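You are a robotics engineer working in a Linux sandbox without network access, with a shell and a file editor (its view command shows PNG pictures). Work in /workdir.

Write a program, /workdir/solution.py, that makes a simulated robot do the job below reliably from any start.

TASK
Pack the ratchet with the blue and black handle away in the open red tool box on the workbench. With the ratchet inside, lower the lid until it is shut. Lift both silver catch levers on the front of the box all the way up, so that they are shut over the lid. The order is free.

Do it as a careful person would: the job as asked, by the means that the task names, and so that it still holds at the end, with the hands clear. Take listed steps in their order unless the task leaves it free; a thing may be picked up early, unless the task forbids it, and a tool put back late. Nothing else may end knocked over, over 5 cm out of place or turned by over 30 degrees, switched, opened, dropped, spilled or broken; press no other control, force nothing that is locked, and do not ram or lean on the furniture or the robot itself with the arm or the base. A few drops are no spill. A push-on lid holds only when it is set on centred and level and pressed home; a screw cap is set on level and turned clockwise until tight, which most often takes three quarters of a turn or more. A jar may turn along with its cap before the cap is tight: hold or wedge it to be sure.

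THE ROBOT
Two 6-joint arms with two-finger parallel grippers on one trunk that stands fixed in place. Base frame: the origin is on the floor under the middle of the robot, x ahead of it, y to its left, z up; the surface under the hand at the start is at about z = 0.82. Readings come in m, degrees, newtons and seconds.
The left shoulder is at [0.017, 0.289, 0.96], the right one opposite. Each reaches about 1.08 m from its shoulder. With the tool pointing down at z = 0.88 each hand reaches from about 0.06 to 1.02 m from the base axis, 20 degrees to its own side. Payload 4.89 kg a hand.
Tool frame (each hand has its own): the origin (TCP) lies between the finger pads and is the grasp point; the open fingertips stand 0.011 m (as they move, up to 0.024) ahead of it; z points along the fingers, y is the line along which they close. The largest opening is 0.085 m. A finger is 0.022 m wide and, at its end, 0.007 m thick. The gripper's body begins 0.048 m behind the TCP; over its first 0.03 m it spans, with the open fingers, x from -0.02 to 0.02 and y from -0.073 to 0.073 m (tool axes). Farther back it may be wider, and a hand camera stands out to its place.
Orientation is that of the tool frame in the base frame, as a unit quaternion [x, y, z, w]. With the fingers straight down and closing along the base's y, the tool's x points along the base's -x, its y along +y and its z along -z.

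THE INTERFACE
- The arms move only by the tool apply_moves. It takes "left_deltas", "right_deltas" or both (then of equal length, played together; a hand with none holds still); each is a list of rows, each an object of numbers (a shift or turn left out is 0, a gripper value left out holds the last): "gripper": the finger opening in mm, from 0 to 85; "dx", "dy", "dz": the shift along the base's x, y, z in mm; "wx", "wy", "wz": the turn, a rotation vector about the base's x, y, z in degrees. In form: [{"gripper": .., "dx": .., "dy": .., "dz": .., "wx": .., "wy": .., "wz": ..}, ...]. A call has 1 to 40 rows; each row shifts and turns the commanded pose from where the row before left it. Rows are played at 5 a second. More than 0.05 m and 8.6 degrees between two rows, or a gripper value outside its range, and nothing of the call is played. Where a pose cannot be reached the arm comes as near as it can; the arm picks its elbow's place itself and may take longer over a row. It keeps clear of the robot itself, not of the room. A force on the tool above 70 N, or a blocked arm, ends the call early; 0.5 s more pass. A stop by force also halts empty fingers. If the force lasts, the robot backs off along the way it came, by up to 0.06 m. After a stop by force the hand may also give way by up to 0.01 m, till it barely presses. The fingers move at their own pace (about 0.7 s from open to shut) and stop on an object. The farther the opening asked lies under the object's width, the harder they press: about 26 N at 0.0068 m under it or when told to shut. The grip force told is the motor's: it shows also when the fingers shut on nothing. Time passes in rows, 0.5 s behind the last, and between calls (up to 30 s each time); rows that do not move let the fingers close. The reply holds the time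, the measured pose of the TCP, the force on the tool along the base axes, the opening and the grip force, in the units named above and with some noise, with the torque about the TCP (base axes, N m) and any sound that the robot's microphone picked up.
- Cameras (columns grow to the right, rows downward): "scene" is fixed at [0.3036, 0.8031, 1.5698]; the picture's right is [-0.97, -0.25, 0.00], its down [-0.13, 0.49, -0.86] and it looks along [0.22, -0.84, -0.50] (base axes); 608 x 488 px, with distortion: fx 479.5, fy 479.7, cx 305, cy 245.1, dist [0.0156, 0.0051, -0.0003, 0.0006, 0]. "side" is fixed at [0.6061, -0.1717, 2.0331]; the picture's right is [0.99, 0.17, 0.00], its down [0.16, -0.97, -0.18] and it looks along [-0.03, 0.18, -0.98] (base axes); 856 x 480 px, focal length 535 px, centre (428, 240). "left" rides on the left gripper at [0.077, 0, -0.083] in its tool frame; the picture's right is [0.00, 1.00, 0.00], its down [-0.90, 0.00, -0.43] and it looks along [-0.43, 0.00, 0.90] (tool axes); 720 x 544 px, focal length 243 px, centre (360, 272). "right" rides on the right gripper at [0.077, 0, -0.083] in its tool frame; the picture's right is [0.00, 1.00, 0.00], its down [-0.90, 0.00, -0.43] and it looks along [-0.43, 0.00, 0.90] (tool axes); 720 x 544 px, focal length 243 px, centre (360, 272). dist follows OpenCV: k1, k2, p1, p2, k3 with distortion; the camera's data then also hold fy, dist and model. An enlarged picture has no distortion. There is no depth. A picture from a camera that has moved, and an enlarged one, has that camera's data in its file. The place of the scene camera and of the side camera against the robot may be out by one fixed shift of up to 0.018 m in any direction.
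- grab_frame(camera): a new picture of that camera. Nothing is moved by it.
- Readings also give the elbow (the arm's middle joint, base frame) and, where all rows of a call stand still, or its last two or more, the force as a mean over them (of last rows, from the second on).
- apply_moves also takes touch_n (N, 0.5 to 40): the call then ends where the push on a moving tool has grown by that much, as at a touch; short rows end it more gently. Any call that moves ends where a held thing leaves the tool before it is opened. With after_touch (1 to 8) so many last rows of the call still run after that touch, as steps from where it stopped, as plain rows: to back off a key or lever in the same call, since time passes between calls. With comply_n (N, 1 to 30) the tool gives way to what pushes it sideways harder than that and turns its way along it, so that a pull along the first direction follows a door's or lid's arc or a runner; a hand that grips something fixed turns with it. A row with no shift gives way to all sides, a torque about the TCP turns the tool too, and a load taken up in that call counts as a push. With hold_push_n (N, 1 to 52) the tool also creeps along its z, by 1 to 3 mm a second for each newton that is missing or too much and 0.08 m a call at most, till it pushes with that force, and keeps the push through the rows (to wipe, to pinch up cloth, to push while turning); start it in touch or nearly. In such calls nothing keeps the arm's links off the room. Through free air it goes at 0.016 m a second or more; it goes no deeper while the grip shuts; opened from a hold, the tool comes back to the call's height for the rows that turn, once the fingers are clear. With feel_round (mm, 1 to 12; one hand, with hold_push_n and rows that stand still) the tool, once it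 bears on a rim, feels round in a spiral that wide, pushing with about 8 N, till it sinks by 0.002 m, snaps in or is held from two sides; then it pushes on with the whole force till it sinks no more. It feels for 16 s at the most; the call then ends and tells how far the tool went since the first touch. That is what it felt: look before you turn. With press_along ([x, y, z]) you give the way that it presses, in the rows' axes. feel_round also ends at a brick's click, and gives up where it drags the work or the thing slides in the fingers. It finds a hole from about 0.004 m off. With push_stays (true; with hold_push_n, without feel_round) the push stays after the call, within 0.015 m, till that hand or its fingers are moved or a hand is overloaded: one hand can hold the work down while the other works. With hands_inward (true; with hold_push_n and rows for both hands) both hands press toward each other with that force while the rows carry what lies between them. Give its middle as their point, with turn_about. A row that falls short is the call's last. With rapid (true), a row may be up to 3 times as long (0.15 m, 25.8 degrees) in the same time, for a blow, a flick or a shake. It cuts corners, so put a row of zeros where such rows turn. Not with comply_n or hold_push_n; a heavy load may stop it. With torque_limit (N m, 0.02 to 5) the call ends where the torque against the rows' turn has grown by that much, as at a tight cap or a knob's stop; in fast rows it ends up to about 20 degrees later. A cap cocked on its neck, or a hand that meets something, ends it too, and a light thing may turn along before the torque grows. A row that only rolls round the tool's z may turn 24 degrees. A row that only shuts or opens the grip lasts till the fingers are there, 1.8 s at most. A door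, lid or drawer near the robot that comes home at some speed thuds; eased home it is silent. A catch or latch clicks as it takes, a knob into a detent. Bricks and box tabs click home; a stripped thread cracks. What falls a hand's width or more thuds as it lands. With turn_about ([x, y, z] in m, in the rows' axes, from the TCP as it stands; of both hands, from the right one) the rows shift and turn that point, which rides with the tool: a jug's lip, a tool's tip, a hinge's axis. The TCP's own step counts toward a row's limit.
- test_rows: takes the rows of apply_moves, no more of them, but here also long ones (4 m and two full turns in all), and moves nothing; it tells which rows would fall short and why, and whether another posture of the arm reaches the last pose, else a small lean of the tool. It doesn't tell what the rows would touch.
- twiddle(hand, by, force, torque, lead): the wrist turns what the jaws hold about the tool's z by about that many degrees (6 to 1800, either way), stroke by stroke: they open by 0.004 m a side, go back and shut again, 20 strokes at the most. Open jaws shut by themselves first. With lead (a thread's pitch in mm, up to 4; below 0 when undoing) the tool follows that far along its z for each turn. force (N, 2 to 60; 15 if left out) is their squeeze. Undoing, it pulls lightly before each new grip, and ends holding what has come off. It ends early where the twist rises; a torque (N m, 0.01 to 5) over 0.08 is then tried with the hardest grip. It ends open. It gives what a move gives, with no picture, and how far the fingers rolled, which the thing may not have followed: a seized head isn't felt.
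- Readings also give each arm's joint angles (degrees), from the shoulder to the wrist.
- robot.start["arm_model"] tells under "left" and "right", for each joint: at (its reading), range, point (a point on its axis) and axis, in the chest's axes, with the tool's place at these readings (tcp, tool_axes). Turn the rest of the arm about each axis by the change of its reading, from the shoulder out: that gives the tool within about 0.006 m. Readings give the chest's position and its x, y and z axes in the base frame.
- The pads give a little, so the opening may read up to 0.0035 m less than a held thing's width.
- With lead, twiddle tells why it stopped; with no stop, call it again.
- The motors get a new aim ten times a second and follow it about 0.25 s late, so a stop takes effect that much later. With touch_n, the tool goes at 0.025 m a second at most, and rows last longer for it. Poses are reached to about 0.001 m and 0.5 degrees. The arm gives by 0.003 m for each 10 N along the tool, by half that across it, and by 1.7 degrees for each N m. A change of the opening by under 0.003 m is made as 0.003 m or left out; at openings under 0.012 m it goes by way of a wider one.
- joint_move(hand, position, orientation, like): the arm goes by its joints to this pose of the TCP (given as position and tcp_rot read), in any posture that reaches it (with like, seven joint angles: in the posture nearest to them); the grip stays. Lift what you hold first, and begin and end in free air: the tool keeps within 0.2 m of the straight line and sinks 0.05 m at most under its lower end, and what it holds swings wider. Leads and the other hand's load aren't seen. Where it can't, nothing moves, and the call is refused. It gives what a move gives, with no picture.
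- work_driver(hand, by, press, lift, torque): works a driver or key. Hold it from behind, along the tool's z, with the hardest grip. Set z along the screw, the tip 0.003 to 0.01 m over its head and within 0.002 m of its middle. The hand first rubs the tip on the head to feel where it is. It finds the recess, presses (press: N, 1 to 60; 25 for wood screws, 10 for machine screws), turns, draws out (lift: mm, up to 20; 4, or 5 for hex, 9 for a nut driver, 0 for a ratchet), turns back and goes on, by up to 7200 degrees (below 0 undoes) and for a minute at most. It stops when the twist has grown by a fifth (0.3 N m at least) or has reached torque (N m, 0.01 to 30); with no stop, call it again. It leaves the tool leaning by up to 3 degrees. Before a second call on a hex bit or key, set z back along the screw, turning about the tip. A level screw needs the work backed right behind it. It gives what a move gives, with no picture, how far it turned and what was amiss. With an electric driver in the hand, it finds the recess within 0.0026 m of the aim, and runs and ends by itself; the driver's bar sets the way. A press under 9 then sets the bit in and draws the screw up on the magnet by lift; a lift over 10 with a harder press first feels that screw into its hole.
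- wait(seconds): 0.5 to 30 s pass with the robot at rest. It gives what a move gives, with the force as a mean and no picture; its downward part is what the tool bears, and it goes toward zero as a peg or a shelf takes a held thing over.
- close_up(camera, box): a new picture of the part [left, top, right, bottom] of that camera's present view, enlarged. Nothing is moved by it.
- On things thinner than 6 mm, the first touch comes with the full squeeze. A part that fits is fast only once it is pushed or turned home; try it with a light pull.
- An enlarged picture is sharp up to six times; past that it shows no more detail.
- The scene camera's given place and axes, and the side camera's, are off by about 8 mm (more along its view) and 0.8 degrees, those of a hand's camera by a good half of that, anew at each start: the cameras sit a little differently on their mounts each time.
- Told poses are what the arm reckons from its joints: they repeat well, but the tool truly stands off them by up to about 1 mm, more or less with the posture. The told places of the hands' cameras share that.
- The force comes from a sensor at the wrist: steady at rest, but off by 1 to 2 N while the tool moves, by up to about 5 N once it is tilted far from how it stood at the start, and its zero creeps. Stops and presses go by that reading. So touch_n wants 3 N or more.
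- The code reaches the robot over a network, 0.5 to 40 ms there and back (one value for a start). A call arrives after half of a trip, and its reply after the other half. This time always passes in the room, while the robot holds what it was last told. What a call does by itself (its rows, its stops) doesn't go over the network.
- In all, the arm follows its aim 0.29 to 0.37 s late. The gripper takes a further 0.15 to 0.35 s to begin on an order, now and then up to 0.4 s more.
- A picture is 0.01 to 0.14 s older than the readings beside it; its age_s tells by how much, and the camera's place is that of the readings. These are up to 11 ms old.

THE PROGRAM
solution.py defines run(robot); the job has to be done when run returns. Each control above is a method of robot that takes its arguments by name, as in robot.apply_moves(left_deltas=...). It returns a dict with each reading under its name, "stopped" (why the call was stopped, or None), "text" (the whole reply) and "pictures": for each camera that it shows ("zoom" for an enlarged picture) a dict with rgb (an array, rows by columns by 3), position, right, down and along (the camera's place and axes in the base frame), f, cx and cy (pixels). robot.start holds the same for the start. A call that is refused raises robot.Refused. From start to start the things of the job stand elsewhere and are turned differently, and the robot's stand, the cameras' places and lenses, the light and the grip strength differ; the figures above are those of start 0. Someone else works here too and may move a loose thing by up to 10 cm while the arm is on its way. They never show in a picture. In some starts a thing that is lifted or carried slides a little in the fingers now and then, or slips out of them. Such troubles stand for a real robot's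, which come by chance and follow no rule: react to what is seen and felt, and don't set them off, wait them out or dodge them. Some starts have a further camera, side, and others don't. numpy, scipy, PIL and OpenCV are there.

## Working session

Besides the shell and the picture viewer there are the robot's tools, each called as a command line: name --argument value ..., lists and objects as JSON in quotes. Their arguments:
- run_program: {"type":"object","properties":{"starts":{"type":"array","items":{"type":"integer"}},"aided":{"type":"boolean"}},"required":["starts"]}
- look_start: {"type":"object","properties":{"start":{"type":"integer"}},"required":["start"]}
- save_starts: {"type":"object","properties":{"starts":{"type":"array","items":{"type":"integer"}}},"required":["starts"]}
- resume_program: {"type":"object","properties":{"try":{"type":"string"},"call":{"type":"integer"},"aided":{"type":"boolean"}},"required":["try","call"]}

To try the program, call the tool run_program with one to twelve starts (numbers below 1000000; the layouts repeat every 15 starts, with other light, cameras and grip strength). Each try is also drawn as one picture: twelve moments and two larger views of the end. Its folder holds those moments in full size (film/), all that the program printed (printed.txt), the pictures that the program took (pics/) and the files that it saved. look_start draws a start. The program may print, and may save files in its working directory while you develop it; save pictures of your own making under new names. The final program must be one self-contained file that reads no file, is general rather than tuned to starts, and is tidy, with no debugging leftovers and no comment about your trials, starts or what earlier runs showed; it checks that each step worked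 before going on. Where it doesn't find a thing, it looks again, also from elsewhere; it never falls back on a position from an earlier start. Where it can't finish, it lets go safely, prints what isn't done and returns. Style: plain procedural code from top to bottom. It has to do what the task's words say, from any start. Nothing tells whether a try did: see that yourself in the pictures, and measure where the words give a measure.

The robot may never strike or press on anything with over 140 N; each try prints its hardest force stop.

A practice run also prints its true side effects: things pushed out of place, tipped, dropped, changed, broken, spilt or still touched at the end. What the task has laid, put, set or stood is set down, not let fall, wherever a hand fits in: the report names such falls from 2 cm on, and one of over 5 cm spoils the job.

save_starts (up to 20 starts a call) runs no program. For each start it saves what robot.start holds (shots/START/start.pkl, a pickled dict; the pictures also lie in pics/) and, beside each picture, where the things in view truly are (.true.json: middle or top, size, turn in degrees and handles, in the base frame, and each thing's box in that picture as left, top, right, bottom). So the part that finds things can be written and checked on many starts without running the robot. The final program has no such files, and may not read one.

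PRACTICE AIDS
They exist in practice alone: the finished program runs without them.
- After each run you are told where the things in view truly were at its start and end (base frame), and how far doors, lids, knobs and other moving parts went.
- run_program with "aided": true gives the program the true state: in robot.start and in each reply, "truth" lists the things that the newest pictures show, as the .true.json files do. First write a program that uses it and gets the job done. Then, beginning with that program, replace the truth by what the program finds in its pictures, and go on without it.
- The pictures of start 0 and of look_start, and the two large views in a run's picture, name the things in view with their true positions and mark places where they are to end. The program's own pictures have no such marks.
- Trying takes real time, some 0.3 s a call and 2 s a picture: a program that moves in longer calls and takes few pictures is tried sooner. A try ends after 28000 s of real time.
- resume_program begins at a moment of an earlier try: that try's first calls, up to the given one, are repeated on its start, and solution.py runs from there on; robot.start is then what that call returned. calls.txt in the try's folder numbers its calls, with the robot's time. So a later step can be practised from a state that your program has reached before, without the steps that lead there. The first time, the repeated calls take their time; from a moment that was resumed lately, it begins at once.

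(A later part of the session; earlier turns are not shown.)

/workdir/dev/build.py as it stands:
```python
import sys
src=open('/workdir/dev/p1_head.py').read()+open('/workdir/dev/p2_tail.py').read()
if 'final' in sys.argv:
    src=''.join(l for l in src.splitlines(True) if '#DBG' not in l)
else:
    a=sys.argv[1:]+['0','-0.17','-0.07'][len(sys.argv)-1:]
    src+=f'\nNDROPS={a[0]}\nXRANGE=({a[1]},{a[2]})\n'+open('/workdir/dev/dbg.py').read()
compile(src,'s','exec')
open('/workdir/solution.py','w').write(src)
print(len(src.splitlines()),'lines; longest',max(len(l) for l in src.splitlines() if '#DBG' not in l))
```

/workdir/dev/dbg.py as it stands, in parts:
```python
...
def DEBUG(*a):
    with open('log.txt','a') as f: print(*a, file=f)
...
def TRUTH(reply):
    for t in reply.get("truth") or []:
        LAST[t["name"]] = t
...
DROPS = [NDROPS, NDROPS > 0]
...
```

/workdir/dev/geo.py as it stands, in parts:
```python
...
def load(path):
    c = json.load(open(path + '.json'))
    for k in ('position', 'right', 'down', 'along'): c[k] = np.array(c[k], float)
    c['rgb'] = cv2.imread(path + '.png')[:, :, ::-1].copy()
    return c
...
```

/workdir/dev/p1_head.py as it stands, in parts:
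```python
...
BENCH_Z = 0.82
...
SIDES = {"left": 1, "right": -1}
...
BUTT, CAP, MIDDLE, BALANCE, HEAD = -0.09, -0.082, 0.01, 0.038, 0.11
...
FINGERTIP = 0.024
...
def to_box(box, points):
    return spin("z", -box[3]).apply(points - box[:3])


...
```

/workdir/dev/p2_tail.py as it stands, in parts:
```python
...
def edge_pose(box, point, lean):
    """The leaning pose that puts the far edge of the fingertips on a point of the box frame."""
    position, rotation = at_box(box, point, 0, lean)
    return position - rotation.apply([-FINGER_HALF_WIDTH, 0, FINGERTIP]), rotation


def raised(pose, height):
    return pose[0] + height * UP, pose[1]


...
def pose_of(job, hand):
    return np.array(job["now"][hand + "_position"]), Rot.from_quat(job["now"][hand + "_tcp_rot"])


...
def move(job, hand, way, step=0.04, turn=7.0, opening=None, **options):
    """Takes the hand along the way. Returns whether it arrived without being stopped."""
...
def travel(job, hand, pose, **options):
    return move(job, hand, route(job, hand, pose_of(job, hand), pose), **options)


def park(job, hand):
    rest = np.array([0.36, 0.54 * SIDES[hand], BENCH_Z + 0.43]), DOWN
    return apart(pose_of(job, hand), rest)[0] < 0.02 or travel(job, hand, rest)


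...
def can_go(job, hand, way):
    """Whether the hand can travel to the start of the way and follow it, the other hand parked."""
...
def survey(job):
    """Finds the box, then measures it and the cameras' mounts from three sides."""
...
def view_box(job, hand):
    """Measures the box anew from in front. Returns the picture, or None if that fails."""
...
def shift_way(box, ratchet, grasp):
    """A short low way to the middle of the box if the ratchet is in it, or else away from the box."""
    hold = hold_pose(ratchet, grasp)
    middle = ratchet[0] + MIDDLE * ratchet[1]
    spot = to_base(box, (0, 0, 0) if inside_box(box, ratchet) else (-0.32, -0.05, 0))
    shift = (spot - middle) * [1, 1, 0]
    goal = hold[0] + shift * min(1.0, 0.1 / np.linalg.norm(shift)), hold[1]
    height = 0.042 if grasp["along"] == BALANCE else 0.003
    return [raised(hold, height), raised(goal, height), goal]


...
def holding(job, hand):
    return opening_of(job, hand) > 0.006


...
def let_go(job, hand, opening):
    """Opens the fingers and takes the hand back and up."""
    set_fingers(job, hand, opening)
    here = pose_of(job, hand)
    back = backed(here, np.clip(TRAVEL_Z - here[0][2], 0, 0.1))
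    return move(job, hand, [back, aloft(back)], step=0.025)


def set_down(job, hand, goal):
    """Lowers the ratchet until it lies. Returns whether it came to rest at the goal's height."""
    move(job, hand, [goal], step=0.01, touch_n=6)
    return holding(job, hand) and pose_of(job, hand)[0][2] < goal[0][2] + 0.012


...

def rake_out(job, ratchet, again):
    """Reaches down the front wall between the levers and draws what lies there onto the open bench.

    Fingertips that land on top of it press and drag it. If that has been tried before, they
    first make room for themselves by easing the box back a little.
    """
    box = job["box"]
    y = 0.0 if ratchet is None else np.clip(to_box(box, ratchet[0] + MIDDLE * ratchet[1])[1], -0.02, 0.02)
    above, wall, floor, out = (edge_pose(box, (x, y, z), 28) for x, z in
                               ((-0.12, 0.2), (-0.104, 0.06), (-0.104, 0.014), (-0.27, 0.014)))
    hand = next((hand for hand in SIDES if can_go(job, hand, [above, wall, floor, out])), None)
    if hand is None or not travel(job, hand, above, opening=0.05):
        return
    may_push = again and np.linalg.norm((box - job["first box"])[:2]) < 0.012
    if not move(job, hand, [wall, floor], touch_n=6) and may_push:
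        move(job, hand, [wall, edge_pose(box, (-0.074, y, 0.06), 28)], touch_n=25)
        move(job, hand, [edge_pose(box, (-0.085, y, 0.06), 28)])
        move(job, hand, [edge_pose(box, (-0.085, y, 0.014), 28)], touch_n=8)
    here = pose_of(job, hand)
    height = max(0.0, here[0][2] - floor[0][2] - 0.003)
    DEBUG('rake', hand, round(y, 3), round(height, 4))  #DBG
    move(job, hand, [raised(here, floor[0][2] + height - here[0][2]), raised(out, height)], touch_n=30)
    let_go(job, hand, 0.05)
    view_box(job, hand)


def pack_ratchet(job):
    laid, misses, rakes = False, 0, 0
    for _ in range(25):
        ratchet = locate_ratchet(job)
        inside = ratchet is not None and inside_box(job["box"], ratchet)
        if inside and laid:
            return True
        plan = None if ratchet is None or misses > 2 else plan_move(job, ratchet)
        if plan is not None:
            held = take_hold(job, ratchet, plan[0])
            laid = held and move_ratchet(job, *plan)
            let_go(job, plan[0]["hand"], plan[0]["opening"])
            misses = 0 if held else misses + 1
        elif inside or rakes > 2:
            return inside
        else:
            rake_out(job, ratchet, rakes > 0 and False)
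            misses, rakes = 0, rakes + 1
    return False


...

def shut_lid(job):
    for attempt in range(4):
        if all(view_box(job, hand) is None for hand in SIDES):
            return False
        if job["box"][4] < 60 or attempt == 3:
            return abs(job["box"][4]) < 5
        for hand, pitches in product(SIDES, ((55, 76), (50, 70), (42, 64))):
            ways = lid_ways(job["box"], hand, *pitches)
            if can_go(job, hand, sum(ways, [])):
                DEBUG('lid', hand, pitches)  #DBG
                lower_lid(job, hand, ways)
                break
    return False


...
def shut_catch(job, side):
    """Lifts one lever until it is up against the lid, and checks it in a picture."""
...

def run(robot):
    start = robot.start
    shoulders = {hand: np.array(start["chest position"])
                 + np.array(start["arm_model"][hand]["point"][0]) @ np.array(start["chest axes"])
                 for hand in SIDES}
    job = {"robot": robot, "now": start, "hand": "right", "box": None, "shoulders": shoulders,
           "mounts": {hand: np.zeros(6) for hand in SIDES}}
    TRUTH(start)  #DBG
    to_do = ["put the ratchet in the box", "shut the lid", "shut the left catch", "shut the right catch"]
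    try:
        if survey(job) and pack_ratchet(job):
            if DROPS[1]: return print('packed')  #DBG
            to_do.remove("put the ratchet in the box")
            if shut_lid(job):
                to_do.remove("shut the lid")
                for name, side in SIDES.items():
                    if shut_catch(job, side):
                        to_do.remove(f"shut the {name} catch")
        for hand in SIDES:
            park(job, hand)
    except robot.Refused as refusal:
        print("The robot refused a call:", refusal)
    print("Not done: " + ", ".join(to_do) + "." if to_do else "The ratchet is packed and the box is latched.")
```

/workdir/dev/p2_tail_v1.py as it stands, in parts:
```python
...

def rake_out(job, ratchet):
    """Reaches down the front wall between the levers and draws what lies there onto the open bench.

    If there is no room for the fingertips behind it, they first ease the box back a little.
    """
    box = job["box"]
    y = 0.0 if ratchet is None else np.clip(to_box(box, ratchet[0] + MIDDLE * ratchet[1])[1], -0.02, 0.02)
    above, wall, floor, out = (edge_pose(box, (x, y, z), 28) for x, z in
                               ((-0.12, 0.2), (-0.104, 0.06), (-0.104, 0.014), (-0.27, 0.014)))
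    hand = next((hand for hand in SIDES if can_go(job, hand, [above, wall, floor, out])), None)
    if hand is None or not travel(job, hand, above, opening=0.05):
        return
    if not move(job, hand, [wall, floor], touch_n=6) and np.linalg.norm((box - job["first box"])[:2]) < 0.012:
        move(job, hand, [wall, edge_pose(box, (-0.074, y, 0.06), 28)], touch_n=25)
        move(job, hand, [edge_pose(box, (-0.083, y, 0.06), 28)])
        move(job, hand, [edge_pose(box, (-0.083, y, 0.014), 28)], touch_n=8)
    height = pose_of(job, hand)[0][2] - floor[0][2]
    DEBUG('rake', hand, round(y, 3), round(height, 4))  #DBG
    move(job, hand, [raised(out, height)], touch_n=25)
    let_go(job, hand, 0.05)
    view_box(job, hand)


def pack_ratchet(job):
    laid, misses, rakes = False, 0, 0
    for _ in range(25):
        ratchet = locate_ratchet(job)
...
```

```bash
cd /workdir; python3 dev/logs.py 015 | cut -c1-200 | sed -n 1,140p; ls runs/015_start118/pics | tail -30
```

```text
== 015_start117
   DROP at -0.124 -> [-0.13   0.017  0.016] yaw -96 tilt 0 [0.82, 0.852]
     ratchet None ([0.499, 0.106, 0.836], -90.0, 0)
     ratchet None ([0.499, 0.106, 0.836], -90.0, 0)
     moved left t 74.7 [0.505, 0.1052, 0.8626] off 0.0127 0.4 F [1.5, -0.6, 1.2] w 0.0504 stopped in row 6 : TOUCH w []
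   rake left 0.016 0.0096
   rake left 0.019 0.0
   fingers left 0 0.0148 [0.4, 0.3, 0.0] []
     moved left t 126.1 [0.3202, 0.0692, 0.9335] off 0.1015 0.3 F [0.0, 0.3, -1.0] w 0.0 stopped in row 5 : LOST p []
   fingers left 0 0.0123 [-0.3, 0.4, -0.1] []
   DROP at -0.118 -> [-0.133  0.006  0.015] yaw -92 tilt 91 [0.817, 0.854]
     ratchet None ([0.496, 0.096, 0.835], -86.0, 91)
     moved left t 163.5 [0.5039, 0.1018, 0.8706] off 0.0205 0.1 F [0.5, -0.9, 1.3] w 0.0504 stopped in row 6 : TOUCH w []
   rake left 0.011 0.0175
== 015_start118
   DROP at -0.098 -> [-0.272  0.049  0.016] yaw -104 tilt 0 [0.82, 0.852]
     ratchet None ([0.459, 0.229, 0.836], -104.0, 0)
   DROP at -0.102 -> [-0.118  0.014  0.016] yaw -90 tilt 0 [0.82, 0.852]
     ratchet None ([0.613, 0.194, 0.836], -90.0, 0)
     moved left t 88.7 [0.6065, 0.1917, 0.8629] off 0.0125 0.5 F [-1.2, 1.1, 0.0] w 0.0501 stopped in row 6 : TOUCH w []
   rake left 0.011 0.0095
     moved left t 111.7 [0.6065, 0.192, 0.8631] off 0.0125 0.3 F [-1.1, 1.7, 0.9] w 0.0501 stopped in row 6 : TOUCH w []
   rake left 0.013 0.0095
     moved left t 134.8 [0.6065, 0.1918, 0.8627] off 0.0120 0.4 F [-0.9, 0.3, 0.3] w 0.0501 stopped in row 6 : TOUCH w []
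   rake left 0.013 0.009
== 015_start119
   plan left -0.07 [-0.  0.  0.] False
   fingers left 0 0.0287 [0.1, 0.5, 1.0] []
   DROP at -0.113 -> [-0.133  0.006  0.015] yaw -86 tilt 0 [0.82, 0.852]
     ratchet None ([0.548, 0.135, 0.836], -86.0, 0)
     moved left t 74.5 [0.5576, 0.1298, 0.8592] off 0.0079 0.1 F [0.0, 0.0, 0.8] w 0.0504 stopped in row 6 : TOUCH w []
   rake left 0.001 0.0047
     ratchet None ([0.382, 0.092, 0.836], -28.0, 0)
     ratchet [0.37  0.085 0.838] err along 1.6 across -11.5 yaw -1.8 tilt 0 span 0.082 [0.24 0.  ]
   DROP at -0.124 -> [-0.117  0.009  0.015] yaw -91 tilt 0 [0.82, 0.852]
     ratchet None ([0.564, 0.138, 0.836], -91.0, 0)
     moved left t 125.4 [0.556, 0.1333, 0.8619] off 0.0105 0.4 F [-1.4, 0.1, 1.6] w 0.0508 stopped in row 6 : TOUCH w []
   rake left 0.004 0.0075
     moved left t 148.7 [0.5555, 0.1353, 0.8623] off 0.0107 0.1 F [-1.4, 0.2, 1.4] w 0.0508 stopped in row 6 : TOUCH w []
   rake left 0.007 0.0077
== 015_start120
     ratchet [ 0.373 -0.149  0.838] err along -1.5 across 10.3 yaw -3.3 tilt 1 span 0.083 [0.23 0.01]
     moved right t 47.7 [0.3835, -0.0705, 0.8899] off 0.1451 0.3 F [0.3, -0.3, -0.5] w 0.0 stopped in row 5 : LOST  []
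   DROP at -0.113 -> [-0.117 -0.016  0.014] yaw 93 tilt 91 [0.817, 0.854]
     ratchet None ([0.564, 0.063, 0.835], 93.0, 91)
     moved left t 92.5 [0.5571, 0.0586, 0.8718] off 0.0208 0.4 F [2.7, -0.1, -0.1] w 0.0504 stopped in row 6 : TOUCH w []
   rake left -0.02 0.0178
   rake left -0.018 0.0
     moved left t 123.8 [0.3916, 0.0589, 0.852] off 0.0018 0.5 F [7.2, -0.8, 3.6] w 0.0504  []
   fingers left 0.05 0.0504 [6.6, -0.2, 2.7] []
   DROP at -0.104 -> [-0.127 -0.006  0.015] yaw 91 tilt 0 [0.82, 0.852]
     ratchet None ([0.554, 0.072, 0.836], 91.0, 0)
     ratchet None ([0.554, 0.072, 0.836], 91.0, 0)
     ratchet None ([0.554, 0.072, 0.836], 91.0, 0)
     moved left t 178.4 [0.556, 0.0703, 0.8644] off 0.0135 0.4 F [0.9, 0.1, 1.9] w 0.0499 stopped in row 6 : TOUCH w []
   rake left -0.007 0.0105
== 015_start122
   DROP at -0.098 -> [-0.024 -0.003  0.02 ] yaw 84 tilt 0 [0.823, 0.855]
   plan left -0.07 [ 12.  15. 180.] False
   fingers left 0 0.03 [1.3, 0.9, 1.1] []
   plan left 0.038 [ -0.   0. 180.] False
== 015_start123
   DROP at -0.112 -> [-0.13   0.018  0.017] yaw -94 tilt 0 [0.82, 0.852]
     ratchet None ([0.602, 0.098, 0.836], -94.0, 0)
     ratchet [0.604 0.19  0.838] err along -83.2 across -4.3 yaw -179.3 tilt 0 span 0.082 [0.2  0.17]
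     moved left t 61.9 [0.6068, 0.1005, 0.8646] off 0.0152 0.3 F [-0.2, 0.1, 1.6] w 0.0504 stopped in row 6 : TOUCH w []
   rake left 0.02 0.0122
     moved left t 84.6 [0.6067, 0.0969, 0.8644] off 0.0149 0.1 F [-0.5, 0.2, 1.4] w 0.0504 stopped in row 6 : TOUCH w []
   rake left 0.017 0.0119
     moved left t 106.9 [0.607, 0.097, 0.8647] off 0.0154 0.5 F [0.2, 0.2, 1.3] w 0.0504 stopped in row 6 : TOUCH w []
   rake left 0.017 0.0124
028_scene.json
028_scene.png
032_right.json
032_right.png
033_left.json
033_left.png
038_left.json
038_left.png
041_left.json
041_left.png
045_left.json
045_left.png
050_scene.json
050_scene.png
054_left.json
054_left.png
055_right.json
055_right.png
067_left.json
067_left.png
068_left.json
068_left.png
080_left.json
080_left.png
081_left.json
081_left.png
093_left.json
093_left.png
094_left.json
094_left.png
```

```bash
cd /workdir; python3 - <<'E'
p='/workdir/dev/p2_tail.py'
s=open(p).read()
a=s.index('def rake_out'); b=s.index('def pack_ratchet')
new='''def rake_out(job, ratchet):
    """Reaches down the front wall between the levers and draws what lies there onto the open bench.

    If there is no room for the fingertips behind it, they first ease the box back a little.
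    """
    box = job["box"]
    y = 0.0 if ratchet is None else np.clip(to_box(box, ratchet[0] + MIDDLE * ratchet[1])[1], -0.02, 0.02)
    above, wall, floor, out = (edge_pose(box, (x, y, z), 28) for x, z in
                               ((-0.12, 0.2), (-0.104, 0.06), (-0.104, 0.014), (-0.27, 0.014)))
    hand = next((hand for hand in SIDES if can_go(job, hand, [above, wall, floor, out])), None)
    if hand is None or not travel(job, hand, above, opening=0.05):
        return
    move(job, hand, [wall, floor], touch_n=6)
    height = pose_of(job, hand)[0][2] - floor[0][2]
    if 0.005 < height < 0.03 and np.linalg.norm((box - job["first box"])[:2]) < 0.024:
        move(job, hand, [wall, edge_pose(box, (-0.078, y, 0.06), 28)], touch_n=25)
        move(job, hand, [edge_pose(box, (-0.085, y, 0.06), 28)])
        move(job, hand, [edge_pose(box, (-0.085, y, 0.014), 28)], touch_n=12)
        height = pose_of(job, hand)[0][2] - floor[0][2]
    DEBUG('rake', hand, round(y, 3), round(height, 4), (box - job["first box"]).round(3))  #DBG
    move(job, hand, [raised(out, height)], touch_n=25)
    let_go(job, hand, 0.05)
    view_box(job, hand)


'''
s=s[:a]+new+s[b:]
s=s.replace("rake_out(job, ratchet, rakes > 0 and False)\n","rake_out(job, ratchet)\n")
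s=s.replace("misses = 0 if held else misses + 1\n","misses, rakes = (0, 0) if held else (misses + 1, rakes)\n")
s=s.replace("elif inside or rakes > 2:","elif inside or rakes > 3:")
open(p,'w').write(s)
E
python3 dev/build.py 2 -0.125 -0.098
```

```text
931 lines; longest 231
```

run_program --starts '[117,118,119,120,123,124]' --aided true

```text
start 117: the program ran to its end; ended at 192 s after 110 calls; force stops 0; side effects: none; picture: runs/016_start117/film.png
truly, at the start (base frame, m): ratchet middle [0.35, -0.123, 0.836], turned -85.0 degrees; tool box top [0.629, 0.102, 0.822], turned 95.0 degrees; tool box lid middle [0.799, 0.118, 1.037], turned to 105.0 degrees (shut 0.0, open 105.0); left tool box catch middle [0.491, 0.209, 0.902], turned to 100.0 degrees (shut 0.0, open 100.0); right tool box catch middle [0.513, -0.03, 0.902], turned to 100.0 degrees (shut 0.0, open 100.0)
truly, at the end (base frame, m): ratchet middle [0.649, 0.105, 0.839], turned -84.0 degrees; tool box top [0.647, 0.104, 0.822], turned 95.0 degrees; tool box lid middle [0.818, 0.12, 1.037], turned to 105.0 degrees (shut 0.0, open 105.0); left tool box catch middle [0.509, 0.211, 0.902], turned to 100.0 degrees (shut 0.0, open 100.0); right tool box catch middle [0.532, -0.028, 0.902], turned to 100.0 degrees (shut 0.0, open 100.0); red tool box middle [0.647, 0.104, 0.885], turned 95.0 degrees; yellow flange bolt middle [0.6, -0.13, 0.84], turned -90.0 degrees; yellow flange bolt middle [0.612, -0.165, 0.84], turned -53.0 degrees; yellow flange bolt middle [0.6, -0.2, 0.84], turned -16.0 degrees; yellow flange bolt middle [0.612, -0.235, 0.84], turned 21.0 degrees; nut middle [0.715, -0.255, 0.838], turned -80.0 degrees; washer middle [0.763, -0.252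, 0.835], turned -90.0 degrees; steel parts dish middle [0.735, -0.28, 0.841], turned -85.0 degrees; nut middle [0.747, -0.28, 0.838], turned -20.0 degrees; white cable middle [0.89, 0.36, 0.823]; nut middle [0.71, -0.3, 0.838], turned -50.0 degrees
truly, parts that move: tool box lid turns from 0 (shut) to 105 (open) degrees: 105 at the start, 105 to 105 on the way, 105 at the end; left tool box catch turns from 0 (shut) to 100 (open) degrees: 100 at the start, 100 to 100 on the way, 100 at the end; right tool box catch turns from 0 (shut) to 100 (open) degrees: 100 at the start, 100 to 100 on the way, 100 at the end
packed

start 118: the program ran to its end; ended at 173 s after 87 calls; force stops 0; side effects: none; picture: runs/016_start118/film.png
truly, at the start (base frame, m): ratchet middle [0.405, -0.201, 0.836], turned -45.0 degrees; tool box top [0.73, 0.18, 0.822], turned 90.0 degrees; tool box lid middle [0.901, 0.18, 1.037], turned to 105.0 degrees (shut 0.0, open 105.0); left tool box catch middle [0.603, 0.3, 0.902], turned to 100.0 degrees (shut 0.0, open 100.0); right tool box catch middle [0.603, 0.06, 0.902], turned to 100.0 degrees (shut 0.0, open 100.0)
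truly, at the end (base frame, m): ratchet middle [0.769, 0.181, 0.839], turned -90.0 degrees; tool box top [0.767, 0.18, 0.822], turned 90.0 degrees; tool box lid middle [0.938, 0.18, 1.037], turned to 105.0 degrees (shut 0.0, open 105.0); left tool box catch middle [0.64, 0.3, 0.902], turned to 100.0 degrees (shut 0.0, open 100.0); right tool box catch middle [0.64, 0.06, 0.902], turned to 100.0 degrees (shut 0.0, open 100.0); red tool box middle [0.767, 0.18, 0.885], turned 90.0 degrees; yellow flange bolt middle [0.65, -0.08, 0.84], turned -90.0 degrees; yellow flange bolt middle [0.662, -0.115, 0.84], turned -53.0 degrees; white cable middle [0.942, 0.41, 0.823]; yellow flange bolt middle [0.65, -0.15, 0.84], turned -16.0 degrees; yellow flange bolt middle [0.662, -0.185, 0.84], turned 21.0 degrees; nut middle [0.765, -0.205, 0.838], turned -80.0 degrees; washer middle [0.813, -0.202, 0.835], turned -90.0 degrees; nut middle [0.797, -0.23, 0.838], turned -20.0 degrees; steel parts dish middle [0.785, -0.23, 0.841], turned -85.0 degrees; nut middle [0.76, -0.25, 0.838], turned -50.0 degrees
truly, parts that move: tool box lid turns from 0 (shut) to 105 (open) degrees: 105 at the start, 105 to 105 on the way, 105 at the end; left tool box catch turns from 0 (shut) to 100 (open) degrees: 100 at the start, 100 to 100 on the way, 100 at the end; right tool box catch turns from 0 (shut) to 100 (open) degrees: 100 at the start, 100 to 100 on the way, 100 at the end
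packed

start 119: the program ran to its end; ended at 140 s after 81 calls; force stops 0; side effects: ratchet was dropped, not set down; ratchet was let fall 17 cm into its place; picture: runs/016_start119/film.png
truly, at the start (base frame, m): ratchet middle [0.456, 0.007, 0.836], turned -65.0 degrees; tool box top [0.68, 0.13, 0.822], turned 90.0 degrees; tool box lid middle [0.851, 0.13, 1.037], turned to 105.0 degrees (shut 0.0, open 105.0); left tool box catch middle [0.553, 0.25, 0.902], turned to 100.0 degrees (shut 0.0, open 100.0); right tool box catch middle [0.553, 0.01, 0.902], turned to 100.0 degrees (shut 0.0, open 100.0)
truly, at the end (base frame, m): ratchet middle [0.702, 0.136, 0.836], turned -62.0 degrees; tool box top [0.698, 0.13, 0.822], turned 90.0 degrees; tool box lid middle [0.869, 0.131, 1.037], turned to 105.0 degrees (shut 0.0, open 105.0); left tool box catch middle [0.57, 0.249, 0.902], turned to 100.0 degrees (shut 0.0, open 100.0); right tool box catch middle [0.572, 0.009, 0.902], turned to 100.0 degrees (shut 0.0, open 100.0); red tool box middle [0.698, 0.13, 0.885], turned 90.0 degrees; yellow flange bolt middle [0.6, -0.13, 0.84], turned -90.0 degrees; white cable's coupler middle [0.847, 0.372, 0.824], turned -74.0 degrees; yellow flange bolt middle [0.612, -0.165, 0.84], turned -53.0 degrees; white cable middle [0.89, 0.36, 0.823]; yellow flange bolt middle [0.6, -0.2, 0.84], turned -16.0 degrees; yellow flange bolt middle [0.612, -0.235, 0.84], turned 21.0 degrees; 13 mm spanner middle [0.37, -0.45, 0.824], turned 0.0 degrees
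truly, parts that move: tool box lid turns from 0 (shut) to 105 (open) degrees: 105 at the start, 105 to 105 on the way, 105 at the end; left tool box catch turns from 0 (shut) to 100 (open) degrees: 100 at the start, 100 to 100 on the way, 100 at the end; right tool box catch turns from 0 (shut) to 100 (open) degrees: 100 at the start, 100 to 100 on the way, 100 at the end
packed

start 120: the program ran to its end; ended at 229 s after 134 calls; force stops 0; side effects: none; picture: runs/016_start120/film.png
truly, at the start (base frame, m): ratchet middle [0.35, -0.161, 0.836], turned 106.0 degrees; tool box top [0.68, 0.08, 0.822], turned 90.0 degrees; tool box lid middle [0.851, 0.08, 1.037], turned to 105.0 degrees (shut 0.0, open 105.0); left tool box catch middle [0.553, 0.2, 0.902], turned to 100.0 degrees (shut 0.0, open 100.0); right tool box catch middle [0.553, -0.04, 0.902], turned to 100.0 degrees (shut 0.0, open 100.0)
truly, at the end (base frame, m): ratchet middle [0.718, 0.08, 0.839], turned 92.0 degrees; tool box top [0.717, 0.08, 0.822], turned 91.0 degrees; tool box lid middle [0.888, 0.082, 1.037], turned to 105.0 degrees (shut 0.0, open 105.0); left tool box catch middle [0.589, 0.199, 0.902], turned to 100.0 degrees (shut 0.0, open 100.0); right tool box catch middle [0.591, -0.041, 0.902], turned to 100.0 degrees (shut 0.0, open 100.0); red tool box middle [0.717, 0.08, 0.885], turned 91.0 degrees; white cable middle [0.892, 0.31, 0.823]; yellow flange bolt middle [0.6, -0.18, 0.84], turned -90.0 degrees; yellow flange bolt middle [0.612, -0.215, 0.84], turned -53.0 degrees; yellow flange bolt middle [0.6, -0.25, 0.84], turned -16.0 degrees; 13 mm spanner middle [0.37, -0.5, 0.824], turned 0.0 degrees
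truly, parts that move: tool box lid turns from 0 (shut) to 105 (open) degrees: 105 at the start, 105 to 105 on the way, 105 at the end; left tool box catch turns from 0 (shut) to 100 (open) degrees: 100 at the start, 100 to 100 on the way, 100 at the end; right tool box catch turns from 0 (shut) to 100 (open) degrees: 100 at the start, 100 to 100 on the way, 100 at the end
packed

start 123: the program ran to its end; ended at 162 s after 93 calls; force stops 0; side effects: none; picture: runs/016_start123/film.png
truly, at the start (base frame, m): ratchet middle [0.473, -0.105, 0.836], turned -128.0 degrees; tool box top [0.73, 0.08, 0.822], turned 90.0 degrees; tool box lid middle [0.901, 0.08, 1.037], turned to 105.0 degrees (shut 0.0, open 105.0); left tool box catch middle [0.603, 0.2, 0.902], turned to 100.0 degrees (shut 0.0, open 100.0); right tool box catch middle [0.603, -0.04, 0.902], turned to 100.0 degrees (shut 0.0, open 100.0)
truly, at the end (base frame, m): ratchet middle [0.731, 0.08, 0.839], turned -90.0 degrees; tool box top [0.73, 0.08, 0.822], turned 90.0 degrees; tool box lid middle [0.901, 0.08, 1.037], turned to 105.0 degrees (shut 0.0, open 105.0); left tool box catch middle [0.603, 0.2, 0.902], turned to 99.6 degrees (shut 0.0, open 100.0); right tool box catch middle [0.603, -0.04, 0.902], turned to 100.0 degrees (shut 0.0, open 100.0); red tool box middle [0.73, 0.08, 0.885], turned 90.0 degrees; yellow flange bolt middle [0.65, -0.18, 0.84], turned -90.0 degrees; yellow flange bolt middle [0.662, -0.215, 0.84], turned -53.0 degrees; yellow flange bolt middle [0.65, -0.25, 0.84], turned -16.0 degrees; white cable's coupler middle [0.897, 0.322, 0.824], turned -74.0 degrees; white cable middle [0.94, 0.31, 0.823]; yellow flange bolt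 middle [0.662, -0.285, 0.84], turned 21.0 degrees; nut middle [0.765, -0.305, 0.838], turned -80.0 degrees; washer middle [0.813, -0.302, 0.835], turned -90.0 degrees; 13 mm spanner middle [0.42, -0.5, 0.824], turned 0.0 degrees; nut middle [0.797, -0.33, 0.838], turned -20.0 degrees
truly, parts that move: tool box lid turns from 0 (shut) to 105 (open) degrees: 105 at the start, 105 to 105 on the way, 105 at the end; left tool box catch turns from 0 (shut) to 100 (open) degrees: 100 at the start, 99.6 to 100 on the way, 99.6 at the end; right tool box catch turns from 0 (shut) to 100 (open) degrees: 100 at the start, 100 to 100 on the way, 100 at the end
packed

start 124: the program ran to its end; ended at 139 s after 76 calls; force stops 0; side effects: none; picture: runs/016_start124/film.png
truly, at the start (base frame, m): ratchet middle [0.473, 0.033, 0.836], turned -119.0 degrees; tool box top [0.68, 0.18, 0.822], turned 90.0 degrees; tool box lid middle [0.851, 0.18, 1.037], turned to 105.0 degrees (shut 0.0, open 105.0); left tool box catch middle [0.553, 0.3, 0.902], turned to 100.0 degrees (shut 0.0, open 100.0); right tool box catch middle [0.553, 0.06, 0.902], turned to 100.0 degrees (shut 0.0, open 100.0)
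truly, at the end (base frame, m): ratchet middle [0.697, 0.179, 0.839], turned -90.0 degrees; tool box top [0.697, 0.18, 0.822], turned 90.0 degrees; tool box lid middle [0.868, 0.18, 1.037], turned to 105.0 degrees (shut 0.0, open 105.0); left tool box catch middle [0.569, 0.301, 0.902], turned to 100.0 degrees (shut 0.0, open 100.0); right tool box catch middle [0.569, 0.061, 0.902], turned to 100.0 degrees (shut 0.0, open 100.0); red tool box middle [0.696, 0.18, 0.885], turned 90.0 degrees; yellow flange bolt middle [0.6, -0.08, 0.84], turned -90.0 degrees; yellow flange bolt middle [0.612, -0.115, 0.84], turned -53.0 degrees; white cable's coupler middle [0.847, 0.422, 0.824], turned -74.0 degrees; yellow flange bolt middle [0.6, -0.15, 0.84], turned -16.0 degrees; white cable middle [0.89, 0.41, 0.823]; yellow flange bolt middle [0.612, -0.185, 0.84], turned 21.0 degrees; nut middle [0.715, -0.205, 0.838], turned -80.0 degrees; washer middle [0.763, -0.202, 0.835], turned -90.0 degrees; nut middle [0.747, -0.23, 0.838], turned -20.0 degrees; steel parts dish middle [0.735, -0.23, 0.841], turned -85.0 degrees
truly, parts that move: tool box lid turns from 0 (shut) to 105 (open) degrees: 105 at the start, 105 to 105 on the way, 105 at the end; left tool box catch turns from 0 (shut) to 100 (open) degrees: 100 at the start, 100 to 100 on the way, 100 at the end; right tool box catch turns from 0 (shut) to 100 (open) degrees: 100 at the start, 100 to 100 on the way, 100 at the end
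packed
```

```bash
cd /workdir; python3 dev/logs.py 016 | grep -v 'ratchet None' | cut -c1-200 | sed -n 1,140p
```

```text
== 016_start117
     moved right t 44.7 [0.3929, -0.1636, 0.9491] off 0.0859 0.3 F [-0.2, -0.6, -0.4] w 0.0 stopped in row 7 : LOST  []
   DROP at -0.105 -> [-0.136  0.022  0.057] yaw -82 tilt 25 [0.819, 0.934]
     moved left t 91.0 [0.5044, 0.109, 0.9018] off 0.0516 0.2 F [0.6, -0.7, -0.4] w 0.0504 stopped in row 5 : TOUCH w []
   rake left 0.019 0.0516 [0. 0. 0. 0. 0.]
   plan left 0.038 [12.  0.  0.] True
   DROP at -0.107 -> [-0.118  0.004  0.016] yaw -92 tilt 0 [0.82, 0.852]
     moved left t 140.9 [0.5049, 0.0911, 0.8612] off 0.0113 0.4 F [0.5, -0.4, 1.5] w 0.0501 stopped in row 6 : TOUCH w []
     moved left t 144.0 [0.5286, 0.0934, 0.8968] off 0.0026 0.5 F [-9.2, -2.0, 1.6] w 0.0504  []
     moved left t 147.6 [0.5249, 0.093, 0.8562] off 0.0064 0.5 F [1.0, -0.7, 1.7] w 0.0501 stopped in row 2 : TOUCH w []
   rake left 0.001 0.0063 [-0.     0.    -0.     0.045 -0.141]
== 016_start118
   DROP at -0.111 -> [-0.129  0.005  0.016] yaw -84 tilt 0 [0.82, 0.852]
     moved left t 63.1 [0.6066, 0.1834, 0.8631] off 0.0128 0.5 F [-0.6, 1.4, -1.2] w 0.0504 stopped in row 6 : TOUCH w []
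     moved left t 66.1 [0.6295, 0.1842, 0.8968] off 0.0028 0.7 F [-10.5, 1.9, 2.0] w 0.0507  []
   rake left 0.004 -0.0003 [0. 0. 0. 0. 0.]
     ratchet [0.421 0.149 0.838] err along 0.1 across -0.1 yaw 6.2 tilt 0 span 0.076 [0.24 0.  ]
   DROP at -0.118 -> [-0.122  0.006  0.016] yaw -90 tilt 0 [0.82, 0.852]
     moved left t 120.6 [0.6252, 0.1817, 0.8637] off 0.0132 0.1 F [-1.0, 1.9, 1.2] w 0.0501 stopped in row 6 : TOUCH w []
     moved left t 123.6 [0.6479, 0.1818, 0.8969] off 0.0030 0.2 F [-10.2, 1.9, -0.1] w 0.0504  []
   rake left 0.002 0.0011 [ 0.019 -0.001  0.     0.079  0.358]
     ratchet [0.439 0.148 0.838] err along 0.5 across -0.4 yaw 6.1 tilt 0 span 0.076 [0.24 0.  ]
== 016_start119
   plan left -0.07 [-0.  0.  0.] False
   fingers left 0 0.0287 [0.1, 0.8, 0.3] []
   DROP at -0.107 -> [-0.127  0.005  0.015] yaw -86 tilt 0 [0.82, 0.852]
     moved left t 73.8 [0.5562, 0.1272, 0.863] off 0.0116 0.3 F [0.2, 0.0, 2.2] w 0.0504 stopped in row 6 : TOUCH w []
     moved left t 76.9 [0.5789, 0.1267, 0.8979] off 0.0035 0.4 F [-10.2, 0.2, 3.5] w 0.0508  []
   rake left -0.001 0.0002 [0. 0. 0. 0. 0.]
     ratchet [0.369 0.081 0.838] err along 1.3 across -12.0 yaw -2.2 tilt 0 span 0.082 [0.22 0.  ]
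   DROP at -0.099 -> [0.011 0.032 0.015] yaw -63 tilt 126 [0.811, 0.86]
   plan left 0.038 [ -0. -15.   0.] False
   fingers left 0 0.0147 [-0.4, -0.7, 0.5] []
== 016_start120
     moved right t 35.7 [0.3434, -0.1337, 1.0138] off 0.0212 0.1 F [0.5, -0.3, -0.2] w 0.0 stopped in row 9 : LOST  ['heard: thud']
   DROP at -0.109 -> [-0.128 -0.01   0.014] yaw 92 tilt 91 [0.817, 0.854]
     moved left t 82.6 [0.5571, 0.0673, 0.8675] off 0.0165 0.2 F [3.6, -0.4, 0.9] w 0.0504 stopped in row 6 : TOUCH w []
   rake left -0.012 0.0003 [0. 0. 0. 0. 0.]
   DROP at -0.111 -> [-0.122 -0.005  0.015] yaw 91 tilt 0 [0.82, 0.852]
     moved left t 151.4 [0.5737, 0.0724, 0.8634] off 0.0125 0.3 F [2.0, 0.1, 1.5] w 0.0499 stopped in row 6 : TOUCH w []
     moved left t 154.5 [0.5978, 0.0725, 0.8978] off 0.0025 0.3 F [-7.4, -1.0, 1.9] w 0.0499  []
   rake left -0.005 0.001 [ 0.018 -0.    -0.     0.371 -0.122]
   fingers left 0.05 0.0499 [6.4, -0.3, 3.3] []
     ratchet [0.39  0.105 0.838] err along -1.9 across -2.1 yaw 7.6 tilt 0 span 0.076 [0.21 0.  ]
     moved left t 185.6 [0.4226, 0.1243, 0.9769] off 0.0581 0.4 F [0.0, -0.1, -0.5] w 0.0 stopped in row 8 : LOST p []
== 016_start123
   DROP at -0.122 -> [-0.16   0.01   0.017] yaw -82 tilt 0 [0.82, 0.852]
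     ratchet [0.558 0.179 0.838] err along -81.4 across -1.8 yaw 178.2 tilt 0 span 0.081 [0.15 0.11]
   plan left 0.07 [-0. 30.  0.] False
   rake left 0.01 -0.0007 [0. 0. 0. 0. 0.]
   DROP at -0.105 -> [-0.157  0.008  0.017] yaw -67 tilt 0 [0.82, 0.852]
     ratchet [0.542 0.173 0.838] err along -81.6 across 2.7 yaw 174.3 tilt 0 span 0.074 [0.07 0.06]
   plan left 0.07 [ -0.  15. 180.] False
   plan left -0.03 [12.  0.  0.] False
   fingers left 0 0.0296 [0.1, 0.4, 0.8] []
== 016_start124
   DROP at -0.118 -> [-0.213  0.01   0.015] yaw -79 tilt 0 [0.82, 0.852]
   DROP at -0.112 -> [-0.127  0.005  0.015] yaw -86 tilt 0 [0.82, 0.852]
     moved left t 89.5 [0.556, 0.1834, 0.8627] off 0.0118 0.4 F [0.2, -1.3, 1.3] w 0.0505 stopped in row 6 : TOUCH w []
     moved left t 92.5 [0.5769, 0.1839, 0.8975] off 0.0037 0.4 F [-9.8, -0.8, 2.1] w 0.0509  []
   rake left 0.005 -0.0002 [0. 0. 0. 0. 0.]
```

```bash
cd /workdir; python3 - <<'E'
p='/workdir/dev/p2_tail.py'
s=open(p).read()
def rep(a,b):
    global s
    assert s.count(a)==1,(a,s.count(a))
    s=s.replace(a,b)
rep("height = 0.042 if","height = 0.06 if")
rep('''def pack_ratchet(job):
''','''def pack_ratchet(job):
    """Looks, takes and lays until a picture shows the ratchet lying in the box."""
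''')
rep('''def shut_lid(job):
''','''def shut_lid(job):
    """Lowers the lid until a picture shows it shut."""
''')
a=s.index('def run(robot):')
s=s[:a]+'''def stand_down(job):
    """Sets down whatever a hand still grips, and takes both hands clear."""
    for hand in SIDES:
        if holding(job, hand) and job["now"][hand + "_gripper_force"] > 5:
            here = pose_of(job, hand)
            set_down(job, hand, raised(here, BENCH_Z + FINGERTIP - here[0][2]))
            let_go(job, hand, 0.045)
    for hand in SIDES:
        park(job, hand)


def run(robot):
    start = robot.start
    shoulders = {hand: np.array(start["chest position"])
                 + np.array(start["arm_model"][hand]["point"][0]) @ np.array(start["chest axes"])
                 for hand in SIDES}
    job = {"robot": robot, "now": start, "hand": "right", "box": None, "shoulders": shoulders,
           "mounts": {hand: np.zeros(6) for hand in SIDES}}
    TRUTH(start)  #DBG
    to_do = ["put the ratchet in the box", "shut the lid", "shut the left catch", "shut the right catch"]
    try:
        if survey(job) and pack_ratchet(job):
            if DROPS[1]: return print('packed')  #DBG
            to_do.remove("put the ratchet in the box")
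            if shut_lid(job):
                to_do.remove("shut the lid")
                for name, side in SIDES.items():
                    if shut_catch(job, side):
                        to_do.remove(f"shut the {name} catch")
    except robot.Refused as refusal:
        print("The robot refused a call:", refusal)
    stand_down(job)
    if to_do:
        print("Not done: " + ", ".join(to_do) + ".")
    else:
        print("The ratchet is packed, the lid is down and both catches are shut.")
'''
open(p,'w').write(s)
E
python3 dev/build.py; grep -v '#DBG' dev/p1_head.py dev/p2_tail.py | awk -F: '{l=$0; sub(/^[^:]*:/,"",l); if (length(l)>108) print length(l)": "l}'
python3 - <<'E'
import glob,json
zs=set()
for f in sorted(glob.glob('/workdir/shots/*/pics/*scene.true.json')):
    T=json.load(open(f))
    T=T if isinstance(T,list) else T.get('things',T)
    for t in T:
        if t['name']=='tool box': zs.add(tuple(t.get('top',t.get('centre')))[2])
print(zs)
E
```

```text
946 lines; longest 231
109:                                 ("right", 0.5, -0.3, 80), ("left", 0.42, 0.35, 0), ("right", 0.42, -0.5, 0)):
114:         cost = (1000 * (along != BALANCE) + abs(pitch) + 2.5 * abs(roll) - 100 * SIDES[hand] * (hold[0][1] + 0.05)
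{0.822}
```

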